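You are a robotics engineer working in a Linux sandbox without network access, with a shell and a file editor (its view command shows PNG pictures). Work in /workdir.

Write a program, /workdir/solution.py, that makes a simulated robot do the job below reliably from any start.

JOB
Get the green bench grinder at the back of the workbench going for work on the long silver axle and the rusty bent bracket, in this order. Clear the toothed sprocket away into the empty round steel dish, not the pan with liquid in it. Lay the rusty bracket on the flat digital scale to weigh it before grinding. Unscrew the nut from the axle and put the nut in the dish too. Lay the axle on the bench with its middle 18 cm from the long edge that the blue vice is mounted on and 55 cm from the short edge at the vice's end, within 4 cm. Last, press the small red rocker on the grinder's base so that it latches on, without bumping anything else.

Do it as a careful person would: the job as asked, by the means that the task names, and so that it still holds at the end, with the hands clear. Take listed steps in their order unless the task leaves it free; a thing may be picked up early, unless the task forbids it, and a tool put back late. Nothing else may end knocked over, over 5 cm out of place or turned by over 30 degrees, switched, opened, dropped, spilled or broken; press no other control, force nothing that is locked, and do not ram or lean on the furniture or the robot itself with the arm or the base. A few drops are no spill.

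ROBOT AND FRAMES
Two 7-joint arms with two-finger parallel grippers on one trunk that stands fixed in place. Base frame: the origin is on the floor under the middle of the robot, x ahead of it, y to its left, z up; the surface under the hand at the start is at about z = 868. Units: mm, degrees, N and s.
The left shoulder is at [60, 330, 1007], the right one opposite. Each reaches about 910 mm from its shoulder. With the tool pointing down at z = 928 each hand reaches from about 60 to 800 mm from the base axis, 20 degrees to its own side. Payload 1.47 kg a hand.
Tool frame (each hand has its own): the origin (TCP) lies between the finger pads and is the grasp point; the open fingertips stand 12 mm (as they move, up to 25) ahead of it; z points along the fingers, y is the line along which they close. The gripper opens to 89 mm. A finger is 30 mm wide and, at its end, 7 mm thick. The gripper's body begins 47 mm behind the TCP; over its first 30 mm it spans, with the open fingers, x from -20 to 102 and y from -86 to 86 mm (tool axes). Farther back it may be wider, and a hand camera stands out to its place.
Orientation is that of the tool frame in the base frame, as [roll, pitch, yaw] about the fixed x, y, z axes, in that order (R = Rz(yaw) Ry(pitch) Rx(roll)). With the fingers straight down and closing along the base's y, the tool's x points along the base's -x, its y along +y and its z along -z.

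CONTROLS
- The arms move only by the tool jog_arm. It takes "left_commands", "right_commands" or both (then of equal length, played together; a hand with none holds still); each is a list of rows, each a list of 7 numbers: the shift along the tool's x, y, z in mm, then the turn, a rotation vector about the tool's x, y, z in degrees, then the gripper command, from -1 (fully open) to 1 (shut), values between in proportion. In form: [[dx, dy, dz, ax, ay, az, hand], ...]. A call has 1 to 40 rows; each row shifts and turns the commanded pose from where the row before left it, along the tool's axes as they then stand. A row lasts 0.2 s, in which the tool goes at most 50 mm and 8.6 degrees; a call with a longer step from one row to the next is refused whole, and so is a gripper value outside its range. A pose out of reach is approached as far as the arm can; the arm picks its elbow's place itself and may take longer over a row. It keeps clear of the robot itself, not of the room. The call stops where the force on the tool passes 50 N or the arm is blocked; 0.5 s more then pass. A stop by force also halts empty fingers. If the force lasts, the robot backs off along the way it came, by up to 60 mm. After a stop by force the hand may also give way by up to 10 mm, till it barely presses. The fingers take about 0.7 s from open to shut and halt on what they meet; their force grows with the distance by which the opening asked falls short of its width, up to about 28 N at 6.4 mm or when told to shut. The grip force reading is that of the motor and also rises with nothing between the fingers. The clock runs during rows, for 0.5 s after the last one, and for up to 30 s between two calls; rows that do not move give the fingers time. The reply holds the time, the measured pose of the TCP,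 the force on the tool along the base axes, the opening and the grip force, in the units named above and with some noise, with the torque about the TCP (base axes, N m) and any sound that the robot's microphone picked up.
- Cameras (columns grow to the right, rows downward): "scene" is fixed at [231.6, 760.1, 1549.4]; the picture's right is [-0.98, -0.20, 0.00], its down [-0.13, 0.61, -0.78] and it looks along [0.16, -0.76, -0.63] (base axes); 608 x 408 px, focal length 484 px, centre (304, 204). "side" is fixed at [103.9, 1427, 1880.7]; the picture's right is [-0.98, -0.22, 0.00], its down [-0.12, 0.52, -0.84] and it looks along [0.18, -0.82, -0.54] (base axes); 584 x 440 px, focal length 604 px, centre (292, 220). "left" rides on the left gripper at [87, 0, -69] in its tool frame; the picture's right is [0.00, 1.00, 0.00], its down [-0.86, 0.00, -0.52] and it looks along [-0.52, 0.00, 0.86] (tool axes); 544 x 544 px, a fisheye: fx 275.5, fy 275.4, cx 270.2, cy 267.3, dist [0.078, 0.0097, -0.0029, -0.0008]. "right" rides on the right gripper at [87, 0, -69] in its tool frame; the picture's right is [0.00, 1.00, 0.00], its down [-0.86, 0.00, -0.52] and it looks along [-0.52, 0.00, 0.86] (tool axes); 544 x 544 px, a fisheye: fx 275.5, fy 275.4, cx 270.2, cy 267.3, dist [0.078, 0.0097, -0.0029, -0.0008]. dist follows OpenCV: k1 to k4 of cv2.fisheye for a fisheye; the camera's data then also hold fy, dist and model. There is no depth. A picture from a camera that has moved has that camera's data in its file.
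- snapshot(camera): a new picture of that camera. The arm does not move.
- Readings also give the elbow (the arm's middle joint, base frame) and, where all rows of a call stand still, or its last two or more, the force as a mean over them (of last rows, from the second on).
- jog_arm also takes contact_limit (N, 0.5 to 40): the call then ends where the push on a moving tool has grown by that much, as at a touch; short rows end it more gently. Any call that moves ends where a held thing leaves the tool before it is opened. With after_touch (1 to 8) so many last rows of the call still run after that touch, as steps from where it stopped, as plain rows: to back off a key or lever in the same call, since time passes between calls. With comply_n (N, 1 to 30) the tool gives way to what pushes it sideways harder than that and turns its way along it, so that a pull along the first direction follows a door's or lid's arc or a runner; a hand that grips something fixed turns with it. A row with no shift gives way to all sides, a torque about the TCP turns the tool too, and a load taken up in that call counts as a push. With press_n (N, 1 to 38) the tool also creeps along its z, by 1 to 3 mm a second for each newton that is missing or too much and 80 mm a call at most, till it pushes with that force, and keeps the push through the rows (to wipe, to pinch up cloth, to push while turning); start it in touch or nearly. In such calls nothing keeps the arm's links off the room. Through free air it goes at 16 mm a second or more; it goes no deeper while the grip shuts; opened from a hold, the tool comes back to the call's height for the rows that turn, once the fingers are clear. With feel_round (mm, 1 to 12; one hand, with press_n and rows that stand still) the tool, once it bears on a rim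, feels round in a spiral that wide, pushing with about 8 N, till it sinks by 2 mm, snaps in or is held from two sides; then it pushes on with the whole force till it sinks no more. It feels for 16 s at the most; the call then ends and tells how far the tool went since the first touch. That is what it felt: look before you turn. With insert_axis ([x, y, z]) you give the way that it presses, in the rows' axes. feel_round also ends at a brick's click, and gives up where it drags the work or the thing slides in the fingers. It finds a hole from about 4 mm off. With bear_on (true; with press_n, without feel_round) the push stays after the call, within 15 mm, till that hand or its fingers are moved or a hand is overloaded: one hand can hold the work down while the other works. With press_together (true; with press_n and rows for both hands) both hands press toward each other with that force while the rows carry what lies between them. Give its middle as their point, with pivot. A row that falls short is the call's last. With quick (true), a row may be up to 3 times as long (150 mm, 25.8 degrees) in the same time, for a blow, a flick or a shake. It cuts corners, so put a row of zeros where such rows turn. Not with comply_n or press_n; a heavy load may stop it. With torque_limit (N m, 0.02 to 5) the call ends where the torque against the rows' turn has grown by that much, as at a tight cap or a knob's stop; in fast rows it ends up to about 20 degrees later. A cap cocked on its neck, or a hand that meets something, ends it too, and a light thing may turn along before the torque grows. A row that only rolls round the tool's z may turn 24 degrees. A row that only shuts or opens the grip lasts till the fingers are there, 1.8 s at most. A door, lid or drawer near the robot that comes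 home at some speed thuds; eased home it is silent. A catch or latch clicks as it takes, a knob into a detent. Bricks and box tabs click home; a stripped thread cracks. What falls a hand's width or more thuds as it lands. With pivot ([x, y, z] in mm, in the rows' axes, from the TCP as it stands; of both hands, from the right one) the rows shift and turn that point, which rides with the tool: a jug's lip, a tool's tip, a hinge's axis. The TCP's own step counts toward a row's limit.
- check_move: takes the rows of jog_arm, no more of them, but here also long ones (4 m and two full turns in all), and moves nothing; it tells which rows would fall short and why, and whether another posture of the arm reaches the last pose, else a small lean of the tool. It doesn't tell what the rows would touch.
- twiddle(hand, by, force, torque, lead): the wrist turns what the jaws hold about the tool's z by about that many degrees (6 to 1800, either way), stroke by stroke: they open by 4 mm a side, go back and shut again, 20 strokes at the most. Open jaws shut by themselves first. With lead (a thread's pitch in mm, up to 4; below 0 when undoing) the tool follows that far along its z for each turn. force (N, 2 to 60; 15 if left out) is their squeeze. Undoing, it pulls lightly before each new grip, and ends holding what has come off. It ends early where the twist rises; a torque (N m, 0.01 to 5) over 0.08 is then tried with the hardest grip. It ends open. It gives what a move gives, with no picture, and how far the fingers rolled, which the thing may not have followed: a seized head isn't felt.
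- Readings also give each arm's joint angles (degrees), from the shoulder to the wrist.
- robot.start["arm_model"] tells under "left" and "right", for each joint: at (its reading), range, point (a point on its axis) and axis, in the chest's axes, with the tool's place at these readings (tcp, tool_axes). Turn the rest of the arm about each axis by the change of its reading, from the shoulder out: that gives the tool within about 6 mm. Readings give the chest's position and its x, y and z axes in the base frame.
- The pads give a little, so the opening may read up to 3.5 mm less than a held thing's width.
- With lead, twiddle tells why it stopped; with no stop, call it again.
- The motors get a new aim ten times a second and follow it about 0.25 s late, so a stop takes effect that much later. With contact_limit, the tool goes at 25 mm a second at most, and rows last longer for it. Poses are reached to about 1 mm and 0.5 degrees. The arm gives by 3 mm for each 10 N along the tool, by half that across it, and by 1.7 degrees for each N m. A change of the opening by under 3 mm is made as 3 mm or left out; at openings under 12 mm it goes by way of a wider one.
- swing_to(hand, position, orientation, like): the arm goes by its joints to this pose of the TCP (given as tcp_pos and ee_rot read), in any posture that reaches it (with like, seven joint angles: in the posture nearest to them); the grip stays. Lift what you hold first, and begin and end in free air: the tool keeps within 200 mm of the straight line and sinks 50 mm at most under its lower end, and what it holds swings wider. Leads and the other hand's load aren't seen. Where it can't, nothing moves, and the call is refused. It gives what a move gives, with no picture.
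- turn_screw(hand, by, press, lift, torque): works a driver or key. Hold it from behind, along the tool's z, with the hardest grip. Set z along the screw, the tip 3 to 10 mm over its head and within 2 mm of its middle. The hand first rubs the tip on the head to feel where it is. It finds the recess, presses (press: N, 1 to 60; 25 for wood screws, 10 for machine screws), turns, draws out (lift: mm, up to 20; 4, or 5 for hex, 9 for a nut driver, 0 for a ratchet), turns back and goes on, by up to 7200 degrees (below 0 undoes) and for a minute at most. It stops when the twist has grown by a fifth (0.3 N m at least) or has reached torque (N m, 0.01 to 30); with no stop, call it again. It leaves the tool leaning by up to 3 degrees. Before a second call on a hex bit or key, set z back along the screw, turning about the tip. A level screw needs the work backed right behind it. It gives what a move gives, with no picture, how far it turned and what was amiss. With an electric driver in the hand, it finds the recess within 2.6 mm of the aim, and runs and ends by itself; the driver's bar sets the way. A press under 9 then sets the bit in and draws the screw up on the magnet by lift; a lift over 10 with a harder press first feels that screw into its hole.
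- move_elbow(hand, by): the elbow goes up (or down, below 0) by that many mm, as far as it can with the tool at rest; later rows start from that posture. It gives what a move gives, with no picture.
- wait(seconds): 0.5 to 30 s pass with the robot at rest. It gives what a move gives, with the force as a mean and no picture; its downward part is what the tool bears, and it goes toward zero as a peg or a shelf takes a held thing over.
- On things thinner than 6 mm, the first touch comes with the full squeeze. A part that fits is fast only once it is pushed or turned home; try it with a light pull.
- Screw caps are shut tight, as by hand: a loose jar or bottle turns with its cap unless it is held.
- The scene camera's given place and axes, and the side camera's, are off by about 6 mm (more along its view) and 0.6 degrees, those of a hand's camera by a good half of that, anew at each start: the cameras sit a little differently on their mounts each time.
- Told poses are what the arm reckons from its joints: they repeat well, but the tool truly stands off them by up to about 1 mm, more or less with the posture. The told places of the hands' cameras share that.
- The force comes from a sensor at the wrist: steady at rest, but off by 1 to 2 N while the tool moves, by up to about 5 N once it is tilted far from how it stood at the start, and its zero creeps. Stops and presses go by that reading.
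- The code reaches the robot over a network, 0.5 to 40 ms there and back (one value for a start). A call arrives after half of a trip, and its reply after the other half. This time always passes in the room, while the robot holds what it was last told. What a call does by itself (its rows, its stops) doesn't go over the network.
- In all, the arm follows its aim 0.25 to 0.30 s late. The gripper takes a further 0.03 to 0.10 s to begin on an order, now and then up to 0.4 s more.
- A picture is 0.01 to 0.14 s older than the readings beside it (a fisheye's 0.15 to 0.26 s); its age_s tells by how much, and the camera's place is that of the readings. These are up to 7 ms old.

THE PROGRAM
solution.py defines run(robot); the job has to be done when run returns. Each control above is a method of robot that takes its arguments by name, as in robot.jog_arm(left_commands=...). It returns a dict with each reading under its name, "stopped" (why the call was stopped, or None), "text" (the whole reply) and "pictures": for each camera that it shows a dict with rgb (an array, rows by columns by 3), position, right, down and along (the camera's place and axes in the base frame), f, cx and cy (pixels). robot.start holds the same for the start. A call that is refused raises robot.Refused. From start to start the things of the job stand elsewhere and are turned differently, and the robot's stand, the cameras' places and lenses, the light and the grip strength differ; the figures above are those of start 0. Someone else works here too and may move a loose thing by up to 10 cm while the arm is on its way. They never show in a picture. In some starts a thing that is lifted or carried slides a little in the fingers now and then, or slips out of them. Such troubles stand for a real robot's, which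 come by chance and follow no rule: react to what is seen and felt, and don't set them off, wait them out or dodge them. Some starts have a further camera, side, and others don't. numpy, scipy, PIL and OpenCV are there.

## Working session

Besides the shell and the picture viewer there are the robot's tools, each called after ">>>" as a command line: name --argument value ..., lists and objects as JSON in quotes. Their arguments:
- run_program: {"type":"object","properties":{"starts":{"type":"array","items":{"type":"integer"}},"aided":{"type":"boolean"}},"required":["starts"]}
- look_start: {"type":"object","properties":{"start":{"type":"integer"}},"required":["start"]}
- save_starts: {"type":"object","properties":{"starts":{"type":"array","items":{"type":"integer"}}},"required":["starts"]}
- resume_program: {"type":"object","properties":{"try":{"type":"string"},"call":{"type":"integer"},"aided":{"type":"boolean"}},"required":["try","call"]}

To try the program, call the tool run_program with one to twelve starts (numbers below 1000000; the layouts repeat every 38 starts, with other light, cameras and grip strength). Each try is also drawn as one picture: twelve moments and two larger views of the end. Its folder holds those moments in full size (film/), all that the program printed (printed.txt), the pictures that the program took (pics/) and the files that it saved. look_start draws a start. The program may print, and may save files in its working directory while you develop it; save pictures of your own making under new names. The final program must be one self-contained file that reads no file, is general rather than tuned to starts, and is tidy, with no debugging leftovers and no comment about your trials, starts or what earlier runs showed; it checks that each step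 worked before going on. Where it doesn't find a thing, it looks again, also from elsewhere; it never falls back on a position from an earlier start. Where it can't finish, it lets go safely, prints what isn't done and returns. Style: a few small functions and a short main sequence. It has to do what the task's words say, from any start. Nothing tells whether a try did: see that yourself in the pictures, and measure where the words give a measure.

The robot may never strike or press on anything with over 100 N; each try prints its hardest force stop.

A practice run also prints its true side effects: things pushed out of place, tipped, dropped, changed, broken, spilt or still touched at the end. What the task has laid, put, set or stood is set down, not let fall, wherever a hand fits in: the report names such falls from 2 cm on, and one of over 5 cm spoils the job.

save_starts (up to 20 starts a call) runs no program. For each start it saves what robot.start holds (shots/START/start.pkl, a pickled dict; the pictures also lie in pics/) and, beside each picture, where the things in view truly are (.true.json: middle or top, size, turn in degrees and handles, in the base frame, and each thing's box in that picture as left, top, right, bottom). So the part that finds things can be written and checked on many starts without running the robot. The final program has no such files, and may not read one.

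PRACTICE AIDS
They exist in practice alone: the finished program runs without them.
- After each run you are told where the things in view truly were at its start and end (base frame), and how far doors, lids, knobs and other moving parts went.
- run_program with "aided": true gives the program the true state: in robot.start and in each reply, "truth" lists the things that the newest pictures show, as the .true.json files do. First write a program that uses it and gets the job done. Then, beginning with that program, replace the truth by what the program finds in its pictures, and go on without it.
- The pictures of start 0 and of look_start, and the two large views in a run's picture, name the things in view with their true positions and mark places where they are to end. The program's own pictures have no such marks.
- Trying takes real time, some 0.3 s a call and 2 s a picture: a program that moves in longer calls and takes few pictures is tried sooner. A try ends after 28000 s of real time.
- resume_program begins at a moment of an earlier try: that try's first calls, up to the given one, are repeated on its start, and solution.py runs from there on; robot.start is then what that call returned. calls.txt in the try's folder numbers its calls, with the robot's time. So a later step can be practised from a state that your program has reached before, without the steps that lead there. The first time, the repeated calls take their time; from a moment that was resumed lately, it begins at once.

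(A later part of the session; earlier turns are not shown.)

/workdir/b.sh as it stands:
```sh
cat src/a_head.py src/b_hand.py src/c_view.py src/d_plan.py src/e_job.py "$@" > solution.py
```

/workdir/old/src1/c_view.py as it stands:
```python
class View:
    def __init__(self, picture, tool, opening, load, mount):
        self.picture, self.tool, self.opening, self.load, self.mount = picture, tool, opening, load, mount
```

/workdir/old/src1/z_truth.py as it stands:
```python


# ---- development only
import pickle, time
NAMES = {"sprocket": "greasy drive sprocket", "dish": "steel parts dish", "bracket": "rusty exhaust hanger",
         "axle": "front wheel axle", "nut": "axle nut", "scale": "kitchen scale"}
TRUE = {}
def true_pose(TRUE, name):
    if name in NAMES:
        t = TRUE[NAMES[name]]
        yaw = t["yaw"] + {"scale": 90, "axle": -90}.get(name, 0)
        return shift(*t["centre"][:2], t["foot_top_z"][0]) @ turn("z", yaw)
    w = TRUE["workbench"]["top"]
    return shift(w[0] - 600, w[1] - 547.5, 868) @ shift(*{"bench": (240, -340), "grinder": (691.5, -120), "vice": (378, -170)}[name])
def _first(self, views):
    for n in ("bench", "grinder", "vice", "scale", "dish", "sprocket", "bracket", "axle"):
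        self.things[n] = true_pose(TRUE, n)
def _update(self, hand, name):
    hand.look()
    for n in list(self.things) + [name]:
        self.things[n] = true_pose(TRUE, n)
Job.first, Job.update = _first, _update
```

```bash
cd /workdir && cat src/c_view.py
```

```text
# ---------------------------------------------------------------- seeing

class View:
    """One picture of a hand's fisheye camera, less what the hand and its load hide."""

    def __init__(self, hand, picture):
        self.hand, self.lens = hand, picture
        self.told = shift(*picture["position"])
        self.told[:3, :3] = np.column_stack([picture[axis] for axis in ("right", "down", "along")])
        self.logs = np.log(cv2.GaussianBlur(np.float32(picture["rgb"]), (0, 0), 0.6) + 12)
        self.free = cv2.circle(np.zeros(self.logs.shape[:2], np.uint8), (272, 272), 300, 1, -1)
        self.free[432:] = 0
        for part in [box_points([box], 10) for box in hand_boxes(hand.read("width"))[0]] + [hand.load()]:
            if len(part):
                cv2.fillConvexPoly(self.free, cv2.convexHull(np.int32(self.pixels(carry(hand.measured(), part)))), 0)
        self.free = cv2.erode(self.free, np.ones((13, 13)), borderValue=0)

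    def camera(self):
        return self.told @ shift(*self.hand.mount[:3]) @ turn("xyz", *self.hand.mount[3:])

    def pixels(self, points):
        x, y, z = np.moveaxis(carry(inv(self.camera()), points), -1, 0)
        r = np.hypot(x, y) + 1e-9
        t = np.minimum(np.arctan2(r, z), 1.5)
        s = t * np.polyval([*self.lens["dist"][::-1], 1], t * t) / r
        return np.stack([self.lens["cx"] + self.lens["f"] * s * x, self.lens["cy"] + self.lens["fy"] * s * y], -1)

    def flat(self, points):
        """The colours (as logarithms) at a grid of points, and how well each of them is seen."""
        uv = np.float32(self.pixels(points))
        sight = points - self.camera()[:3, 3]
        detail = abs(sight @ unit(np.cross(points[0, 1] - points[0, 0], points[1, 0] - points[0, 0])))
        detail *= (300 / norm(sight, axis=-1)) ** 3 / 300
        free = cv2.remap(self.free, uv, None, cv2.INTER_NEAREST)
        return cv2.remap(self.logs, uv, None, cv2.INTER_LINEAR, borderMode=cv2.BORDER_REPLICATE), free * detail


def grid(T, span, pitch):
    """A square of points on the x-y plane of T."""
    steps = np.arange(-int(span / pitch), int(span / pitch) + 1) * pitch
    return carry(T, np.stack([*np.meshgrid(steps, steps), np.zeros((len(steps),) * 2)], -1))


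def calibrate(views):
    """Find how the cameras truly sit on the hands, from marks on the bench that show in two views."""
    points, flats, pairs = grid(shift(560, 50, BENCH), 520, 1.3), [], []
    for view in views:
        logs, detail = view.flat(points)
        grey = logs.mean(-1)
        grain = cv2.GaussianBlur(grey, (0, 0), 1) - cv2.GaussianBlur(grey, (0, 0), 5)
        plain = (detail > 0.2) & (abs(grey - np.median(grey[detail > 0.2])) < 0.6) & (abs(grain) < 0.25)
        view.hand.wood.append(np.median(logs[plain], 0))
        flats.append((np.uint8(np.clip(128 + 800 * grain, 0, 255)), cv2.erode(np.uint8(plain), np.ones((15, 15)))))
    for (a, (first, plain)), (b, (second, also)) in itertools.combinations(zip(views, flats), 2):
        here = cv2.goodFeaturesToTrack(first, 60, 0.05, 14, mask=plain & also, blockSize=7)
        if here is not None:
            there = cv2.calcOpticalFlowPyrLK(first, second, here, None, winSize=(21, 21), maxLevel=1)[0]
            back = cv2.calcOpticalFlowPyrLK(second, first, there, None, winSize=(21, 21), maxLevel=1)[0]
            good = (norm(back - here, axis=-1) < 0.4) & (norm(there - here, axis=-1) < 12)
            ends = [points[0, 0] + np.insert(1.3 * p[good], 2, 0, 1) for p in (here, there)]
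            pairs.append([(view, carry(inv(view.camera()), p)) for view, p in zip((a, b), ends)])
    hands = list({view.hand: None for view in views})

    def on_bench(view, rays):
        camera = view.camera()
        rays = rays @ camera[:3, :3].T
        return camera[:2, 3] + rays[:, :2] * (BENCH - camera[2, 3]) / rays[:, 2:]

    def misfit(mounts):
        for hand, mount in zip(hands, mounts.reshape(-1, 6)):
            hand.mount = mount * [3, 3, 3, 0.35, 0.35, 0.35]
        return np.concatenate([(on_bench(*a) - on_bench(*b)).ravel() for a, b in pairs] + [mounts] * 4)

    mounts = np.zeros(6 * len(hands))
    for slack in (3.0, 1.0):
        mounts = least_squares(misfit, mounts, loss="cauchy", f_scale=slack).x
    return misfit(mounts)  # DEV


def edges(height, weight, *lines):
    """A layer of a shape: edges along these polylines. Places and directions are complex numbers."""
    places, directions = [], []
    for line in lines:
        line = np.asarray(line, float) @ [1, 1j]
        for a, b in zip(line, line[1:]):
            n = int(abs(b - a) * 2) + 1
            places += list(a + (b - a) * (np.arange(n) + 0.5) / n)
            directions += [-((b - a) / abs(b - a)) ** 2] * n
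    return height, "edge", np.array(places), np.array(directions) * weight / len(places)


def tint(height, weight, tone, inside, outside):
    """A layer of a shape: a tone that lies along some polylines and not along others."""
    inner, outer = edges(0, 1, *inside)[2], edges(0, 1, *outside)[2]
    return height, tone, np.r_[inner, outer], weight * np.r_[np.full(len(inner), 1 / len(inner)),
                                                             np.full(len(outer), -1 / len(outer))]


def frame(x0, x1, y0, y1):
    return [(x0, y0), (x1, y0), (x1, y1), (x0, y1), (x0, y0)]


def rails(x0, x1, *ys):
    return [[(x0, y), (x1, y)] for y in ys]


TEETH = [carry(turn("z", k * 360 / 14), [(30, -4, 0), (36.5, -0.8, 0), (36.5, 0.8, 0), (30, 4, 0)])[:, :2]
         for k in range(14)]
HEAD = [(-90.5, -6), (-90.5, -10), (-98.5, -10), (-98.5, 10), (-90.5, 10), (-90.5, 6)]
NUT_END = [(88, -6), (88, -10), (97.5, -10), (97.5, 10), (88, 10), (88, 6)]
SHINE = tint(11, 0.3, "bright", rails(-97, 78, -3, 0, 3), [frame(-106, 106, -14, 14)])

# What each thing looks like from above: (turn after which it looks the same, least score, layers).
SHAPES = {
    "sprocket": (360 / 14, 0.3, [edges(6, 0.4, *TEETH), edges(7, 0.2, circle(28.5)),
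                                 edges(9, 0.2, circle(10.3)), edges(9, 0.2, circle(17))]),
    "dish": (0, 0.4, [edges(42, 0.55, circle(74.5)), edges(3, 0.3, circle(63)),
                      tint(3, 0.15, "bright", [circle(54)], [circle(100)])]),
    "bracket": (360, 0.35, [edges(4, 0.35, [(45, -15), (-58.5, -15), (-58.5, 15), (45, 15)]),
                            edges(5, 0.15, circle(4.8, -45.5), circle(4.8, 19.5)),
                            edges(35, 0.15, frame(55.3, 59.3, -15, 15)),
                            tint(4, 0.35, "rust", rails(-54, 52, -10, 0, 10), [frame(-66, 70, -22, 22)])]),
    "axle": (360, 0.35, [edges(9.5, 0.3, *rails(-88, 78, -6, 6)), edges(11, 0.25, HEAD, NUT_END), SHINE,
                         edges(13, 0.05, [(79, -4), (79, 4)]),
                         tint(13, 0.1, "bright", rails(-86, -81, -2, 2), rails(81, 86, -2, 2))]),
    "shaft": (360, 0.35, [edges(8, 0.35, *rails(-88, 95, -6, 6)), edges(11, 0.35, HEAD), SHINE]),
    "nut": (60, 0.35, [edges(10, 0.6, circle(11, n=6)), edges(10, 0.4, circle(5.6))]),
    "scale": (360, 0.4, [edges(18, 0.5, *rails(-92, 92, -84, 84), *([(x, -66), (x, 66)] for x in (-109, 109))),
                         edges(18, 0.2, frame(-98, -74, -30, 30), circle(8.5, -86, -55)),
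                         tint(18, 0.3, "bright", [frame(-65, 98, -72, 72)], [frame(-122, 122, -97, 97)])]),
    "vice": (360, 0.3, [edges(10, 0.3, *rails(-120, -20, -84, 84), [(-5, -68), (-5, 68)]),
                        edges(20, 0.2, circle(8, -39, -67), circle(8, -39, 67)),
                        tint(10, 0.5, "blue", [frame(-125, -13, -77, 77)], rails(-125, 5, -94, 94) + [[(5, -94), (5, 94)]])]),
    "grinder": (360, 0.3, [edges(100, 0.45, frame(-35.5, -3.5, -169, -109), frame(-35.5, -3.5, 109, 169)),
                           tint(30, 0.3, "rust", rails(-2, 8, -5, 0, 5), rails(2, 12, -18, -14, 14, 18)),
                           tint(45, 0.25, "green", [frame(20, 90, -60, 60)], [frame(-70, -20, -60, 60)])]),
    "bench": (360, 0.3, [edges(0, 0.5, [(0, 0), (420, 0)]), edges(0, 0.5, [(0, 0), (0, 70)], [(0, 280), (0, 800)])]),
}
TONES = {"bright": [0.55, 0.55, 0.55], "rust": [3, -3, 0], "blue": [-1.6, 0, 1.6], "green": [-4, 5, -1]}


def evidence(views, points, kind):
    """Edge directions or a tone over a grid of points, as the views show them together; and where any view sees."""
    total, weight, pitch = np.zeros(points.shape[:2], complex), 0, norm(points[0, 1] - points[0, 0])
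    for view in views:
        logs, detail = view.flat(points)
        if kind == "edge":
            blur = max(0.8, 0.9 / pitch)
            logs = cv2.GaussianBlur(logs, (0, 0), blur)
            slopes = (np.gradient(logs, axis=1) + 1j * np.gradient(logs, axis=0)) * blur
            shown = (slopes ** 2).mean(-1) / ((abs(slopes) ** 2).mean(-1) + 0.025 ** 2)
        else:
            shown = np.clip((logs - np.median(view.hand.wood, 0)) @ TONES[kind], 0, 1)
        total, weight = total + shown * detail ** 2, weight + detail ** 2
    return total / (weight + 0.003), weight > 0.003


def match(layers, views, T, span, pitch, yaws):
    """Scores of a shape at these yaws and at each point of a grid round T; and the share of it in view at T."""
    reach = int(max(abs(layer[2]).max() for layer in layers) / pitch) + 1
    width, scores, shares = (int(span / pitch) + reach + 0.5) * pitch, 0, []
    for height, kind, places, weights in layers:
        field, visible = evidence(views, grid(T @ shift(z=height), width, pitch), kind)
        field, maps = np.float32(np.dstack([field.real, field.imag])), []
        for spin in np.exp(1j * np.radians(yaws)):
            kernel = np.zeros((2 * reach + 1,) * 2, complex)
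            np.add.at(kernel, cells(places * spin / pitch, kernel), weights * (spin ** 2 if kind == "edge" else 1))
            maps.append(cv2.matchTemplate(field, np.float32(np.dstack([kernel.real, kernel.imag])), cv2.TM_CCORR))
        scores = scores + np.array(maps)
        shares.append(visible[cells(places / pitch, visible)] @ abs(weights) / (1 if kind == "edge" else 2))
    return scores, sum(shares)


def cells(places, array):
    return tuple(np.int32(np.round(part)) + len(array) // 2 for part in (places.imag, places.real))


def locate(name, views, T, span, swing=180.0, allowed=None):
    """(score, share in view, pose) of the best fit of a thing within a span and a swing of T."""
    period, _, layers = SHAPES[name]
    radius = max(abs(layer[2]).max() for layer in layers)
    coarse, swing = np.clip(radius / 40, 1.3, 3), min(swing, period / 2)
    for span, pitch in ((span, coarse), (2 * coarse, coarse / 3)):
        step = np.degrees(2.2 * pitch / radius)
        yaws, points = np.linspace(-swing, swing, 2 * int(np.ceil(swing / step)) + 1), grid(T, span, pitch)
        scores, share = match(layers, views, T, span, pitch, yaws)
        scores -= abs(yaws)[:, None, None] / 8000 + (~allowed(points) if allowed else 0)
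        k, row, column = np.unravel_index(scores.argmax(), scores.shape)
        T, swing = shift(*points[row, column] - T[:3, 3]) @ T @ turn("z", yaws[k]), min(swing, step)
    return scores.max() / max(share, 0.5), share, T
```

```bash
cd /workdir && cat src/d_plan.py
```

```text
# ---------------------------------------------------------------- grips and resting places

Grip = namedtuple("Grip", "name tool opening width cost low", defaults=[False])
Plan = namedtuple("Plan", "score hand grip tool hover")
NO_PLAN = Plan(-np.inf, None, None, None, None)
TOP_DOWN = turn("x", 180)
HOVER = 105.0


def grips(name):
    """Ways to take a thing: the tool's pose in the thing's frame, the opening before and the width when held."""
    def pinch(place, opening, width, cost=0.0):
        return Grip(name, place @ shift(z=tip(width) + 0.7) @ TOP_DOWN, opening, width, cost, low=True)

    if name == "sprocket":
        return [pinch(turn("z", 90 + (k + 0.5) * 360 / 14), opening, 72, cost)
                for k in range(14) for opening, cost in ((FULL_OPEN, 0), (81, 4))]
    if name == "nut":
        return [pinch(turn("z", 60 * k), opening, 19, cost) for k in range(6) for opening, cost in ((40, 0), (28, 3))]
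    if name != "bracket":
        return [pinch(shift(x) @ turn("z", flip), opening, 12, abs(x) / 4 + (45 - opening) / 5)
                for x in (0, 15, -15, -35) for opening in (45, 26) for flip in (180, 0)[:1 + (name == "shaft")]]
    out = [pinch(shift(x) @ turn("z", flip), 44, 30, 6 + abs(x - 10) / 8) for x in (10, -10) for flip in (0, 180)]
    for lean, flip in itertools.product((0, 12, -12, 22, -22, 32, -32, 42, -42), (0, 180)):
        tool = shift(z=18 + 15 * abs(np.sin(np.radians(lean)))) @ turn("y", lean) @ TOP_DOWN @ turn("z", flip)
        tool = tool @ shift(z=-14)
        out += [Grip(name, shift(57.3, aside) @ turn("z", 90) @ tool, opening, 4.5, abs(lean) / 8 + abs(aside) / 3 + cost)
                for aside in (0, 8, -8) for opening, cost in ((34, 0), (18, 3))]
        out.append(Grip(name, shift(55, 0, -2) @ tool, 50, 30, 8 + abs(lean) / 8))
    return out


def load_points(grip):
    return carry(inv(grip.tool), thing_points(grip.name))


def berths(things, name, onto):
    """Where a thing may be set down: its pose there, the lean of the hand, and a cost."""
    yaws = [turn("z", a) for a in range(0, 360, 20)]
    place = things[onto] @ shift(z=FLOOR[onto])
    if onto == "bench":
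        return [(place @ shift(x, y) @ yaw, 0, abs(y - 400) / 100)
                for x in (110, 200, 290) for y in (280, 350, 420, 650) for yaw in yaws[::3]]
    if onto == "scale":
        return [(place @ shift(x) @ yaw, 0, (18 - x) / 4) for x in (18, 0) for yaw in yaws]
    if onto == "mark":
        return [(place @ shift(x, y) @ turn("z", a), 0, np.hypot(x, y) / 6 + abs(np.cos(np.radians(a))) * 4)
                for x, y in [(0, 0), *circle(24, n=8)[1:]] for a in range(0, 360, 15)]
    if name == "sprocket":
        return [(place @ yaw @ shift(aside), lean, lean / 3 + (aside == 0) * 4)
                for lean in (0, 8, 16) for aside in (13, -13, 0) for yaw in yaws]
    spots = [place @ yaw @ shift(aside) for aside in (42, 36, 26) for yaw in yaws]
    return [(spot @ turn("z", a), lean, lean / 5 + max(56 - gap(spot, things["sprocket"]), 0) / 2 + (a % 180 > 0) * 3)
            for spot in spots for a in range(0, 360, 45) for lean in (0, 12, 24)]


def without(things, *names):
    return {name: T for name, T in things.items() if name in BULK and name not in names}


def best_way(hand, T, points, things, load=None, least=1.5):
    """(score, hover pose) of the freest straight way up from a pose at the work."""
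    best = -np.inf, None
    if not reaches(hand.side, T) or carry(T, points[points[:, 2] < -40])[:, 2].min() < BENCH + 12:
        return best
    if any(gap(T, failed) < 12 and angle(T, failed) < 10 for failed in hand.failed):
        return best
    for way in [UP] + [-T[:3, 2]] * int(T[2, 2] > -0.99) + [UP - [0.6, 0, 0]] * (load is not None):
        path = [shift(*way * height / way[2]) @ T for height in (0, 12, 25, 45, 70, HOVER)]
        room = min(clearance(path, points, things), 12)
        if load is not None and room > best[0]:
            room -= max(min(clearance([T], load, things), 6) - clearance(path[1:], load, things), 0)
        if room > max(least, best[0] + 0.5) and reaches(hand.side, path[-1]):
            best = room, path[-1]
        if best[0] == 12:
            break
    return best[0] - strain(hand.side, T), best[1]


def detour(hand, T):
    """A small cost for leaving the hand's present pose."""
    return min(norm((T - hand.here())[:2, 3]) / 80 + angle(T, hand.here()) / 15, 2.0)


def leaned(side, T, degrees, ahead=16):
    """T tipped about the fingertips, so that the fingers point further out from the shoulder."""
    tips = shift(*carry(T, [0, 0, ahead]))
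    out = turn("z", np.degrees(np.arctan2(*(T[:3, 3] - SHOULDER[side])[1::-1])))
    return tips @ out @ turn("y", -degrees) @ inv(out) @ inv(tips) @ T


def plan_berth(things, hand, grip, onto):
    """The best way to set down a thing that is held with this grip."""
    points = np.vstack([hand_points(grip.width + 10), load_points(grip)])
    around, best = without(things, grip.name, {"scale": "scale", "dish": "sprocket"}.get(onto)), NO_PLAN
    for rest, lean, cost in sorted(berths(things, grip.name, onto), key=lambda berth: berth[2]):
        if grip.name in ROUND:
            rest = rest @ turn("z", -yaw_of(grip.tool))
        T = leaned(hand.side, rest @ grip.tool, lean)
        cost += detour(hand, T)
        if 12 - cost - strain(hand.side, T) > best.score:
            score, hover = best_way(hand, T, points, around)
            if score - cost > best.score:
                best = Plan(score - cost, hand, grip, T, hover)
    return best


def plan_grip(things, hands, name, onto):
    """The best way to take a thing, with a grip in which it can also be set down."""
    around, options = without(things, name, resting_on(things, things[name], ("scale",))), []
    for grip, hand in itertools.product(grips(name), hands):
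        T = things[name] @ grip.tool
        score, hover = best_way(hand, T, hand_points(grip.opening), around, load_points(grip))
        far = norm((T[:3, 3] - SHOULDER[hand.side])[:2]) / 200
        options.append(Plan(score - grip.cost - far - detour(hand, T), hand, grip, T, hover))
    best, onward = NO_PLAN, {}
    for plan in sorted(options, key=lambda option: -option.score):
        if plan.score + 12 > best.score:
            key = plan.hand.side, (name not in ROUND) and plan.grip.tool[:3, :3].round(1).tobytes()
            if key not in onward:
                onward[key] = max(plan_berth(things, plan.hand, plan.grip, onto).score, -40)
            if plan.score + onward[key] > best.score:
                best = plan._replace(score=plan.score + onward[key])
    return best


def resting_on(things, T, surfaces=("dish", "scale")):
    """What lies under a thing with this pose."""
    for name in surfaces:
        x, y = abs(carry(inv(things[name]), T[:3, 3])[:2]) if name in things else (np.inf, np.inf)
        if (np.hypot(x, y) < 66) if name == "dish" else (x < 105 and y < 80):
            return name
    return "bench"


def plan_press(things, hands):
    """The best way to set shut fingertips just before the lower half of the rocker."""
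    best, points = NO_PLAN, hand_points(0)
    for hand, lean, aside in itertools.product(hands, (22, 26, 30, 33), (0, -12, -25, 12, 25, -40, 40)):
        T = things["grinder"] @ shift(-7, 0, 20) @ turn("z", aside) @ turn("y", 180 - lean) @ shift(15, 0, -tip(0))
        score, hover = best_way(hand, T, points, without(things), least=3.5)
        cost = abs(aside) / 20 + abs(lean - 26) / 10 + abs(T[1, 3] - SHOULDER[hand.side][1]) / 100
        if score - cost > best.score:
            best = Plan(score - cost, hand, None, T, hover)
    return best


def plan_slide(things, hands, name, planner):
    """(way to set shut fingertips on a thing, their stroke) so that the planner then finds room."""
    inside = name == "dish"
    around = without(things, name, *(("sprocket", "nut") if inside else ()))
    distances = (12, 22, 32) if inside else (40, 70)
    for distance, bearing in itertools.product(distances, (180, 150, -150, 120, -120, 90, -90, 0)):
        way = (things["bench"] @ turn("z", bearing))[:3, 0]
        moved = shift(*way * distance) @ things[name]
        if (carry(inv(things["bench"]), moved[:3, 3])[:2].min() < 50 or clearance([moved], thing_points(name), around) < 4
                or planner({**things, name: moved}).score < -3):
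            continue
        tips, options = things[name][:3, 3] + (42 * way + 30 * UP if inside else 2 * UP), []
        for hand, roll, lean in itertools.product(hands, (0, 180) if inside else (0, 90, 180, 270), (0, 12, 24, 34)):
            T = leaned(hand.side, pose(tips, -UP, way) @ turn("z", roll + 90) @ shift(z=-tip(0)), lean, tip(0))
            score, hover = best_way(hand, T, hand_points(0), without(things) if inside else around)
            options.append(Plan(score - lean / 8, hand, None, T, hover))
        best = max(options, key=lambda option: option.score)
        if best.hover is not None:
            return best, way * (distance + 23 * inside)
    raise Trouble(f"there is no room for a hand at the {name}")
```

```bash
cd /workdir && cat src/e_job.py
```

```text
# ---------------------------------------------------------------- the work

class Job:
    def __init__(self, robot):
        readings = dict(robot.start)
        self.hands = self.left, self.right = [Hand(robot, side, readings) for side in ("left", "right")]
        self.things = {}

    def travel(self, hand, T):
        """Bring a hand to T, after the other one has made way."""
        self.park(self.right if hand is self.left else self.left)
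        return hand.travel(T, without(self.things))

    def park(self, hand):
        """Move a hand off to its own side; a load stays low over the bench."""
        out = np.sign(SHOULDER[hand.side][1])
        T = unrolled(hand.side, np.array([230, 520 * out, 1190]), -UP)
        if hand.holds() and hand is self.left:
            T = self.things["bench"] @ shift(140, 720, 70) @ turn("z", -90) @ hand.held.tool
        if gap(hand.here(), T) > 20:
            hand.travel(T, without(self.things))

    def approach(self, planner, name, opening=None):
        """Hover over the planned pose and look, until the plan holds for what is seen; then return that plan."""
        plan = planner(self.things)
        for _ in range(6):
            if plan.hover is None:
                break
            hand, loaded = plan.hand, plan.hand.held
            if opening is not None:
                hand.grip(plan.grip.opening if plan.grip else opening)
            arrived = self.travel(hand, plan.hover)
            if loaded and not hand.holds():
                break
            if not arrived:
                hand.failed.append(plan.tool)
            self.update(hand, name)
            last, plan = plan, planner(self.things)
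            if plan.hand is hand and gap(plan.hover, last.hover) < 25 and angle(plan.hover, last.hover) < 15:
                if plan.grip and opening is not None and plan.grip.opening != hand.asked:
                    hand.grip(plan.grip.opening)
                if hand.go(plan.hover):
                    return plan
        return NO_PLAN

    def take(self, name, onto, hands):
        """Pick a thing up and return the hand that holds it."""
        for hand in self.hands:
            if hand.holds() and hand.held.name == name:
                return hand
        for hand in self.hands:
            if hand.holds():
                self.set_down(hand, "bench")
        for _ in range(6):
            if name not in self.things:
                self.seek(name)
            plan = self.approach(lambda things: plan_grip(things, hands, name, onto), name, FULL_OPEN)
            if plan.hover is None:
                self.slide(name, lambda things: plan_grip(things, hands, name, onto))
            elif self.pick(plan):
                return plan.hand
        raise Trouble(f"the {name} would not stay in the fingers")

    def pick(self, plan):
        hand, grip, T = plan.hand, plan.grip, plan.tool
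        if hand.feel(shift(z=-9 * grip.low) @ T) and grip.low:
            hand.go(shift(z=tip(grip.width) - tip(grip.opening) + 0.7) @ hand.here())
        if gap(hand.here(), T) < 4.5:
            hand.grip(0)
            hand.held = grip
        else:
            hand.failed.append(T)
        if hand.holds():
            del self.things[grip.name]
            hand.go(shift(z=8) @ hand.here(), 8.0)
            hand.feel(plan.hover, 10.0)
        if not hand.holds():
            hand.grip(grip.opening)
            hand.go(plan.hover)
            self.update(hand, grip.name, T)
        return hand.holds()

    def set_down(self, hand, onto):
        """Lower what a hand holds until it rests, let go, and look where it lies."""
        grip = hand.held
        for _ in range(4):
            plan = self.approach(lambda things: plan_berth(things, hand, grip, onto), onto)
            if plan.hover is None and hand.holds() and onto != "bench":
                return self.set_down(hand, "bench")
            if plan.hover is not None and self.lower(plan):
                hand.grip(grip.width + 10)
                hand.held = None
                hand.go(plan.hover, 15.0)
            if not hand.holds():
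                lost_at = hand.here() if plan.hover is None else plan.tool
                hand.grip(FULL_OPEN)
                return self.update(hand, grip.name, lost_at @ inv(grip.tool))
        raise Trouble(f"there is no place to set the {grip.name} down")

    def lower(self, plan):
        """Go down until the load bears on the surface; rise again if it is met at the wrong height."""
        hand, T = plan.hand, plan.tool
        near = shift(*(plan.hover - T)[:3, 3] * 22 / HOVER) @ T
        if not hand.feel(near) and not hand.feel(shift(z=4) @ T, 7.0, 2.5):
            hand.feel(shift(z=-9) @ T, 5.0, 2.0)
        if hand.holds() and -7 < hand.here()[2, 3] - T[2, 3] < 20:
            return True
        hand.go(plan.hover)
        return False

    def lies_on(self, name, onto):
        T = self.things[name]
        return gap(T, self.things[onto]) < 30 if onto == "mark" else resting_on(self.things, T) == onto

    def put(self, name, onto):
        for _ in range(6):
            self.set_down(self.take(name, onto, self.hands), onto)
            if self.lies_on(name, onto):
                return
        raise Trouble(f"the {name} did not come to rest in its place")

    def unscrew(self):
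        for _ in range(5):
            grip = self.take("axle", "mark", [self.left]).held
            station = self.things["bench"] @ shift(190, 450, 130) @ turn("z", -90) @ turn("y", -35)
            if self.travel(self.left, station @ grip.tool) and self.left.holds() and self.twist_nut():
                return
            if self.left.holds():
                self.set_down(self.left, "bench")
        raise Trouble("the nut does not come off")

    def twist_nut(self):
        left, right = self.hands
        grip = left.held

        def at_nut(advance):
            return left.here() @ inv(grip.tool) @ pose([106.5 + advance, 0, 9.5], [-1, 0, 0], [0, 1, 0])

        right.grip(60)
        pivot = left.here() @ inv(grip.tool) @ shift(70)
        right.travel(pivot @ turn("z", 35) @ inv(pivot) @ at_nut(70), without(self.things))
        right.look()
        right.go(at_nut(60))
        right.look()
        left.look()
        right.feel(at_nut(0))
        for k in range(7):
            reply = right.call("twiddle", hand="right", by=-720, force=20, lead=-1.5)
            right.held = grips("nut")[0]
            if right.holds() or not left.holds():
                break
            right.go(at_nut(3 * (k + 1)))
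        right.asked = 0 if right.held else 60
        came_off = right.holds()
        right.feel(right.here() @ shift(z=-45))
        if came_off and left.held:
            left.held = grip._replace(name="shaft")
        return came_off

    def slide(self, name, planner):
        """Draw a thing along the bench with shut fingertips, until the planner finds room."""
        plan, stroke = plan_slide(self.things, self.hands, name, planner)
        hand = plan.hand
        hand.grip(0)
        if self.travel(hand, plan.hover):
            touched = hand.feel(shift(z=-3) @ plan.tool, 4.0, 3.0)
            if touched != (name == "dish") and gap(hand.here(), plan.tool) < 14:
                hand.feel(shift(*stroke) @ hand.here(), 20.0, 3.0)
            hand.go(shift(*8 * (UP - unit(stroke) * (name == "dish"))) @ hand.here(), 5.0)
            hand.go(shift(*stroke * (name != "dish")) @ plan.hover)
        hand.grip(FULL_OPEN)
        self.update(hand, name)

    def switch_on(self):
        for _ in range(4):
            plan = self.approach(lambda things: plan_press(things, self.hands), "grinder", 0)
            if plan.hover is None:
                self.slide("dish", lambda things: plan_press(things, self.hands))
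            elif self.press(plan):
                return
        raise Trouble("the rocker did not latch")

    def press(self, plan):
        hand, T = plan.hand, plan.tool
        hand.heard = ""
        if hand.feel(T):
            hand.failed.append(T)
        else:
            for force in (10, 22, 38):
                hand.feel(shift(*self.things["grinder"][:3, 0] * 20) @ T, force, 1.2)
                hand.go(T, 5.0)
                if "click" in hand.heard:
                    break
        hand.go(plan.hover)
        return "click" in hand.heard

    def let_go(self):
        for hand in self.hands:
            if hand.holds():
                self.set_down(hand, "bench")
        for hand in self.hands:
            self.park(hand)


def run(robot):
    job = Job(robot)
    steps = [("look over the bench", job.survey),
             ("put the sprocket in the dish", lambda: job.put("sprocket", "dish")),
             ("lay the bracket on the scale", lambda: job.put("bracket", "scale")),
             ("unscrew the nut", job.unscrew),
             ("put the nut in the dish", lambda: job.put("nut", "dish")),
             ("lay the axle in its place", lambda: job.put("shaft", "mark")),
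             ("switch the grinder on", job.switch_on)]
    try:
        while steps:
            steps[0][1]()
            steps.pop(0)
    except (Trouble, robot.Refused) as trouble:
        print(f"Stopped, as {trouble}. Not done:", "; ".join(words for words, _ in steps))
    job.let_go()
```

```bash
cd /workdir && cat src/z_truth.py src/z_log.py src/z_collect.py vt.py dev.py sh.py plan_test.py; nproc; ls runs
```

```text
# ---- development only
NAMES = {"sprocket": "greasy drive sprocket", "dish": "steel parts dish", "bracket": "rusty exhaust hanger",
         "axle": "front wheel axle", "shaft": "front wheel axle", "nut": "axle nut", "scale": "kitchen scale"}
TRUE = {}
def true_pose(TRUE, name):
    if name in NAMES:
        t = TRUE[NAMES[name]]
        yaw = t["yaw"] + {"scale": 90, "axle": -90, "shaft": -90}.get(name, 0)
        return shift(*t["centre"][:2], t["foot_top_z"][0]) @ turn("z", yaw)
    w = TRUE["workbench"]["top"]
    return shift(w[0] - 600, w[1] - 547.5, 868) @ shift(*{"bench": (240, -340), "mark": (420, 210), "grinder": (691.5, -120), "vice": (378, -170)}[name])
def _tour(self, hands):
    views = []
    for hand in hands:
        y = np.sign(SHOULDER[hand.side][1])
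        for p, z, x in (([360, 70 + 290 * y, 1150], [0.45, 0, -1], [1, 0, 0]),
                        ([600, 30 + 230 * y, 1170], [0.45, 0, -1], [1, 0, 0]),
                        ([520, 10 + 60 * y, 1150], [0.45, 0, -1], [1, 0, 0]),
                        ([440, 20 + 120 * y, 1130], -UP, [0.2, -y, 0])):
            self.travel(hand, pose(p, z, x))
            views.append(hand.look())
    return views
def _survey(self):
    _tour(self, self.hands[::-1])
    for n in ("bench", "mark", "grinder", "vice", "scale", "dish", "sprocket", "bracket", "axle"):
        self.things[n] = true_pose(TRUE, n)
def _seek(self, name):
    _tour(self, [h for h in self.hands if not h.held])
    self.things[name] = true_pose(TRUE, name)
def _update(self, hand, name, near=None):
    hand.look()
    if near is not None and NAMES[name] not in [t["name"] for t in hand.readings["truth"]]:
        _seek(self, name)
    for n in list(self.things) + [name]:
        self.things[n] = true_pose(TRUE, n)
Job.survey, Job.update, Job.seek = _survey, _update, _seek


# ---- development only
import pickle, time, inspect
SEEN, SNAP, SHOTS = {}, {}, []
LOG = []
def log(*a):
    LOG.append(" ".join(map(str, a)))
_call, _look, _run = Hand.call, Hand.look, run
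def call(self, control, **a):
    r = _call(self, control, **a)
    for t in r.get("truth") or []:
        old = SNAP.get(t["name"])
        if control == "snapshot": SNAP[t["name"]] = t
        if old and "centre" in t and control == "snapshot" and norm(np.subtract(old["centre"], t["centre"])) > 3 and "button" not in t["name"]:
            log("   truth:", t["name"], old["centre"], "->", t["centre"], t.get("yaw"), t.get("tilt"), t.get("foot_top_z"))
        SEEN[t["name"]] = t
        if "TRUE" in globals(): TRUE[t["name"]] = t
    if control not in ("snapshot", "wait"):
        extra = r["text"].split("chest axes")[-1].split("\n", 1)[1:]
        why = [f.function for f in inspect.stack()[1:9] if f.function not in ("jog", "follow", "go", "<lambda>", "run")][:3]
        log(f"{r['time']:6.1f} {self.side[0]}", "/".join(why), self.read("tcp_pos"), "w", self.read("width"), "F", self.read("wrist_force"),
              "J", [int(j) for j in self.read("joint angles")], *[e.replace("\n", " | ").replace("the force on the tool changed by as much as was asked; the commanded pose now lies on the row's line, as far along as the tool got","TOUCH")[:250] for e in extra])
    return r
def look(self):
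    v = _look(self)
    why = [f.function for f in inspect.stack()[1:6]]
    SHOTS.append(dict(side=self.side, picture={k: x for k, x in v.lens.items() if k != "rgb"}, png=cv2.imencode(".png", v.lens["rgb"])[1], tool=self.measured(), opening=self.read("width"), load=self.load(), held=self.held and tuple(self.held), mount=self.mount.copy(), truth=dict(SEEN), now=[t["name"] for t in self.readings.get("truth") or []], why=why, time=self.readings["time"], things=dict(JOB[0].things), tools={h.side: (h.measured(), h.held and tuple(h.held)) for h in JOB[0].hands}))
    log("   look", len(SHOTS) - 1, self.side, why[:3])
    return v
Hand.call, Hand.look = call, look
JOB = []
_init = Job.__init__
def init(self, robot):
    _init(self, robot); JOB.append(self)
Job.__init__ = init
def run(robot):
    for t in robot.start.get("truth") or []:
        SEEN[t["name"]] = t
        if "TRUE" in globals(): TRUE[t["name"]] = t
    t0 = time.time()
    try:
        _run(robot)
    finally:
        pickle.dump(dict(start=robot.start, shots=SHOTS), open("shots.pkl", "wb"))
        open("log.txt", "w").write("\n".join(LOG) + "\n")
        print("real time %.0f cpu %.0f" % (time.time() - t0, time.process_time()))


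def run(robot):
    job = Job(robot)
    job.survey()
    for name, onto in (("sprocket", "dish"), ("bracket", "scale"), ("axle", "mark")):
        plan = plan_grip(job.things, job.hands if name != "axle" else [job.left], name, onto)
        if plan.hover is not None:
            plan.hand.grip(plan.grip.opening); job.travel(plan.hand, plan.hover); job.update(plan.hand, name); plan.hand.grip(FULL_OPEN)
    plan = plan_press(job.things, job.hands)
    if plan.hover is not None:
        plan.hand.grip(0); job.travel(plan.hand, plan.hover); job.update(plan.hand, "grinder")
"""vt.py mode names runs... : offline check of the finder against the truth"""
import sys,time,os
os.environ['OMP_NUM_THREADS']='1'
from dev import *
from multiprocessing import Pool
cv2.setNumThreads(1)
np.set_printoptions(precision=1,suppress=True,linewidth=170)
mode,names=sys.argv[1],sys.argv[2].split(',')
runs=[r for p in sys.argv[3:] for r in sorted(glob.glob('runs/'+p))]
def one(run):
    st,V,n,res=views(run); R=[]
    B=S.true_pose(V[n-1].shot['truth'],'bench')
    def onb(p):
        q=S.carry(S.inv(B),p); return (q[...,0]>10)&(q[...,0]<520)&(q[...,1]>10)
    sets=[(V[:n],V[n-1].shot,-1)] if mode=='survey' else [([v],v.shot,i) for i,v in enumerate(V) if i>=n]
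    for vs,sh,i in sets:
        held=[g[0] for T,g in sh['tools'].values() if g]; TR=sh['truth']
        off=np.linalg.norm(np.subtract(TR['axle nut']['centre'],TR['front wheel axle']['centre']))
        bare=abs(off-92.5)>4 or TR['axle nut']['tilt']<45
        for name in names:
            if name in held or (name in('axle','shaft') and ({'axle','shaft'}&set(held) or (name=='shaft')!=bare)) or (name=='nut' and not bare): continue
            if i>=0 and name in S.NAMES and S.NAMES[name] not in sh['now']: continue
            P=S.true_pose(TR,name); t=time.time()
            T0,span=(B@S.shift(260,400),400) if i<0 else (S.shift(31,-17)@P,130)
            sw=15 if name in('vice','grinder','bench') else 180
            if name=='bench': T0,span=S.shift(20,-30)@P,70
            al=onb if name!='bench' else None
            sc,share,T=S.locate(name,vs,T0,span,sw,al); t=time.time()-t
            far=lambda p:(np.linalg.norm((p-P[:3,3])[...,:2],axis=-1)>(12 if name=='nut' else 30 if name in('sprocket','dish','grinder','bench','vice') else 90))&(onb(p) if al else True)
            f=S.locate(name,vs,T0,span,sw,far)
            R.append((name,run[5:],i,sh['why'][1],sc,share,err(name,T,P),f[0],f[1],t))
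    return R
R=[r for x in Pool(2).map(one,runs,1) for r in x]
pickle.dump(R,open(f'/tmp/vt_{mode}.pkl','wb'))
for name in names:
    Q=[r for r in R if r[0]==name]; G=[r for r in Q if np.linalg.norm(r[6][:2])<6 and abs(r[6][2])<8]
    if not Q: continue
    E=np.array([r[6] for r in G]); ok=[r for r in G if r[5]>0.45]
    print(f"{name}: n {len(Q)} good {len(G)} score(share>.45) pct0/10/50",np.percentile([100*r[4] for r in ok],[0,10,50]),'false pct50/90/100',np.percentile([100*r[7] for r in Q],[50,90,100]),'err mean',E.mean(0),'sd',E.std(0),'max',abs(E).max(0),'t %.1f'%np.mean([r[9] for r in Q]))
    bad=sorted([r for r in Q if not any(r is g for g in G)],key=lambda r:-r[4])[:5]
    for r in bad: print('    BAD',*r[1:4],'%.2f %.2f'%r[4:6],r[6])
    for r in sorted(ok,key=lambda r:r[4])[:3]: print('    low',*r[1:4],'%.2f %.2f'%r[4:6],r[6])
import numpy as np, cv2, pickle, glob
import solution as S
from cam import shots
from mont import mont
class FH:
    def __init__(s,side): s.side=side; s.mount=np.zeros(6); s.wood=[]
    def read(s,k): return s.w
    def measured(s): return s.T
    def load(s): return s.l
def views(run,cal=True):
    d=shots(run if '/' in run else 'runs/'+run); H={k:FH(k) for k in('left','right')}; st=[]; V=[]
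    for k,h in H.items():
        r=d['start']; h.w=r[k+'_width']; h.T=S.shift(*r[k+'_tcp_pos'])@S.turn('xyz',*r[k+'_ee_rot']); h.l=np.zeros((0,3)); st.append(S.View(h,r['pictures'][k]))
    for s in d['shots']:
        h=H[s['side']]; h.w,h.T,h.l=s['opening'],s['tool'],s['load']; v=S.View(h,s['picture']); v.shot=s; V.append(v)
    n=0
    while n<len(V) and any('survey' in w for w in V[n].shot['why']): n+=1
    res=S.calibrate(st+V[:n]) if cal else None
    return st,V,n,res
def show(logs): return np.uint8(np.clip(np.exp(logs)-12,0,255))[...,::-1].copy()

def err(name,T,P):
    per=S.SHAPES[name][0] or 1e-9; d=(S.yaw_of(S.inv(P)@T)+per/2)%per-per/2
    e=S.carry(S.inv(P),T[:3,3])[:2] if name not in S.ROUND else (T-P)[:2,3]
    return np.r_[e,d]
import sys
from cam import *; from mont import mont
run=sys.argv[1]; d=shots('runs/'+run); idx=[int(a) for a in sys.argv[3:]] or range(len(d['shots']))
mont([d['shots'][i]['picture']['rgb'][...,::-1] for i in idx],'v/a.png',max(1,min(len(idx),1800//int(sys.argv[2]))),w=int(sys.argv[2]),labels=[f"{i} {d['shots'][i]['why'][1]}" for i in idx])
import sys,time; from truth import *
import solution as S
class R: pass
for s in (map(int,sys.argv[1:]) if sys.argv[1:] else range(38)):
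    r=R(); r.start=start(s); j=S.Job(r); T={**truth(s)}
    if 'kitchen scale' not in T:
        w=T['workbench']['top']; T['kitchen scale']=dict(centre=[w[0]-20,w[1]-377,877],yaw=-90,foot_top_z=[868,886])
    for n in ("bench","mark","grinder","vice","scale","dish","sprocket","bracket","axle"): j.things[n]=S.true_pose(T,n)
    out=[s]; t=time.time()
    for name,onto in(('sprocket','dish'),('bracket','scale'),('axle','mark'),('nut','dish')):
        if name=='nut': h,g=j.right,S.grips('nut')[0]; p=None
        else:
            p=S.plan_grip(j.things,j.hands if name!='axle' else [j.left],name,onto)
            if p.hover is None:
                q,st=S.plan_slide(j.things,j.hands,name,lambda t:S.plan_grip(t,j.hands,name,onto)); out.append(f'slide {q.hand.side} {q.score:.0f} {st.round()} {q.tool[:3,2].round(1)} {q.tool[:3,0].round(1)}')
                j.things[name]=S.shift(*st)@j.things[name]; p=S.plan_grip(j.things,j.hands,name,onto)
            h,g=p.hand,p.grip
        b=S.plan_berth(j.things,h,g,onto)
        out.append(f"{name[:3]} {h.side[0]}"+(f" o{g.opening:.0f} w{g.width:.0f} l{np.degrees(np.arccos(-g.tool[2,2])):.0f} s{p.score-b.score:.0f}" if p else '')+f" b{b.score:.0f}"+(f" l{np.degrees(np.arccos(-b.tool[2,2])):.0f}" if b.tool is not None else ''))
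        if b.tool is not None: j.things[name]=b.tool@S.inv(g.tool)
    p=S.plan_press(j.things,j.hands); out.append('press %.1f'%p.score+(p.hand.side[0] if p.hand else ''))
    if p.hover is None:
        p,st=S.plan_slide(j.things,j.hands,'dish',lambda t:S.plan_press(t,j.hands)); out.append(f'slide {p.hand.side} {p.score:.0f} {st.round()}')
    print(*out,'%.1fs'%(time.time()-t),sep=' | ',flush=True)
2
003_start0
004_start0
005_start0
006_start0
007_start0
008_start0
009_start1
009_start10
009_start2
009_start23
009_start5
009_start8
010_start13
010_start14
010_start17
010_start29
010_start3
010_start30
010_start37
010_start7
```

```bash
cd /workdir && sh b.sh src/z_truth.py && time timeout 560 python vt.py hover sprocket,dish,nut,shaft,axle '009*' '010*'
```

```text
sprocket: n 117 good 62 score(share>.45) pct0/10/50 [25.4 40.2 52.1] false pct50/90/100 [15.7 25.4 31. ] err mean [ 0.3 -0.   0. ] sd [1.3 1.2 0.8] max [2.9 4.3 1.5] t 0.2
    BAD 009_start1 14 approach 0.31 1.00 [ 4.4 -5.3 -1.5]
    BAD 009_start2 16 unscrew 0.28 0.98 [ 67.9 111.2  -2.8]
    BAD 010_start13 9 run 0.27 0.72 [ 121.  -135.7  -11.4]
    BAD 009_start23 11 approach 0.27 0.81 [-42.7 -89.   -4.3]
    BAD 009_start2 19 approach 0.24 1.00 [ 71.9 107.2  -1.5]
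    low 009_start8 17 unscrew 0.25 1.00 [-2.4  0.8  1.5]
    low 009_start23 13 set_down 0.33 1.00 [1.8 0.9 0. ]
    low 009_start23 12 approach 0.35 1.00 [0.8 0.1 0. ]
dish: n 122 good 72 score(share>.45) pct0/10/50 [36.9 46.2 64.8] false pct50/90/100 [18.6 27.2 34.2] err mean [0.5 0.4 0. ] sd [2.1 2.  0. ] max [5.5 5.5 0. ] t 0.1
    BAD 010_start29 10 run 0.44 0.43 [-5.4  3.6  0. ]
    BAD 009_start8 14 approach 0.41 0.65 [-8.8 11.9  0. ]
    BAD 009_start8 17 unscrew 0.39 1.00 [-4.9  5.9  0. ]
    BAD 010_start14 10 run 0.39 0.50 [-4.6  6.2  0. ]
    BAD 009_start1 14 approach 0.37 0.78 [ 4.1 -7.6  0. ]
    low 009_start1 17 unscrew 0.37 0.98 [ 3.5 -4.2  0. ]
    low 010_start7 10 run 0.42 0.46 [-4.8  2.7 -0. ]
    low 009_start8 8 approach 0.43 0.50 [ 5.5 -0.9  0. ]Traceback (most recent call last):
  File "/workdir/vt.py", line 39, in <module>
    print(f"{name}: n {len(Q)} good {len(G)} score(share>.45) pct0/10/50",np.percentile([100*r[4] for r in ok],[0,10,50]),'false pct50/90/100',np.percentile([100*r[7] for r in Q],[50,90,100]),'err mean',E.mean(0),'sd',E.std(0),'max',abs(E).max(0),'t %.1f'%np.mean([r[9] for r in Q]))
                                                                          ~~~~~~~~~~~~~^^^^^^^^^^^^^^^^^^^^^^^^^^^^^^^^^^
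    return _quantile_unchecked(
        a, q, axis, out, overwrite_input, method, keepdims, weights)
    return _ureduce(a,
                    func=_quantile_ureduce_func,
    ...<5 lines>...
                    overwrite_input=overwrite_input,
                    method=method)
    r = func(a, **kwargs)
    result = _quantile(arr,
                       quantiles=q,
    ...<2 lines>...
                       out=out,
                       weights=wgt)
    slices_having_nans = np.isnan(arr[-1, ...])
                                  ~~~^^^^^^^^^
IndexError: index -1 is out of bounds for axis 0 with size 0

real	2m52.131s
user	5m25.989s
sys	0m1.475s
```

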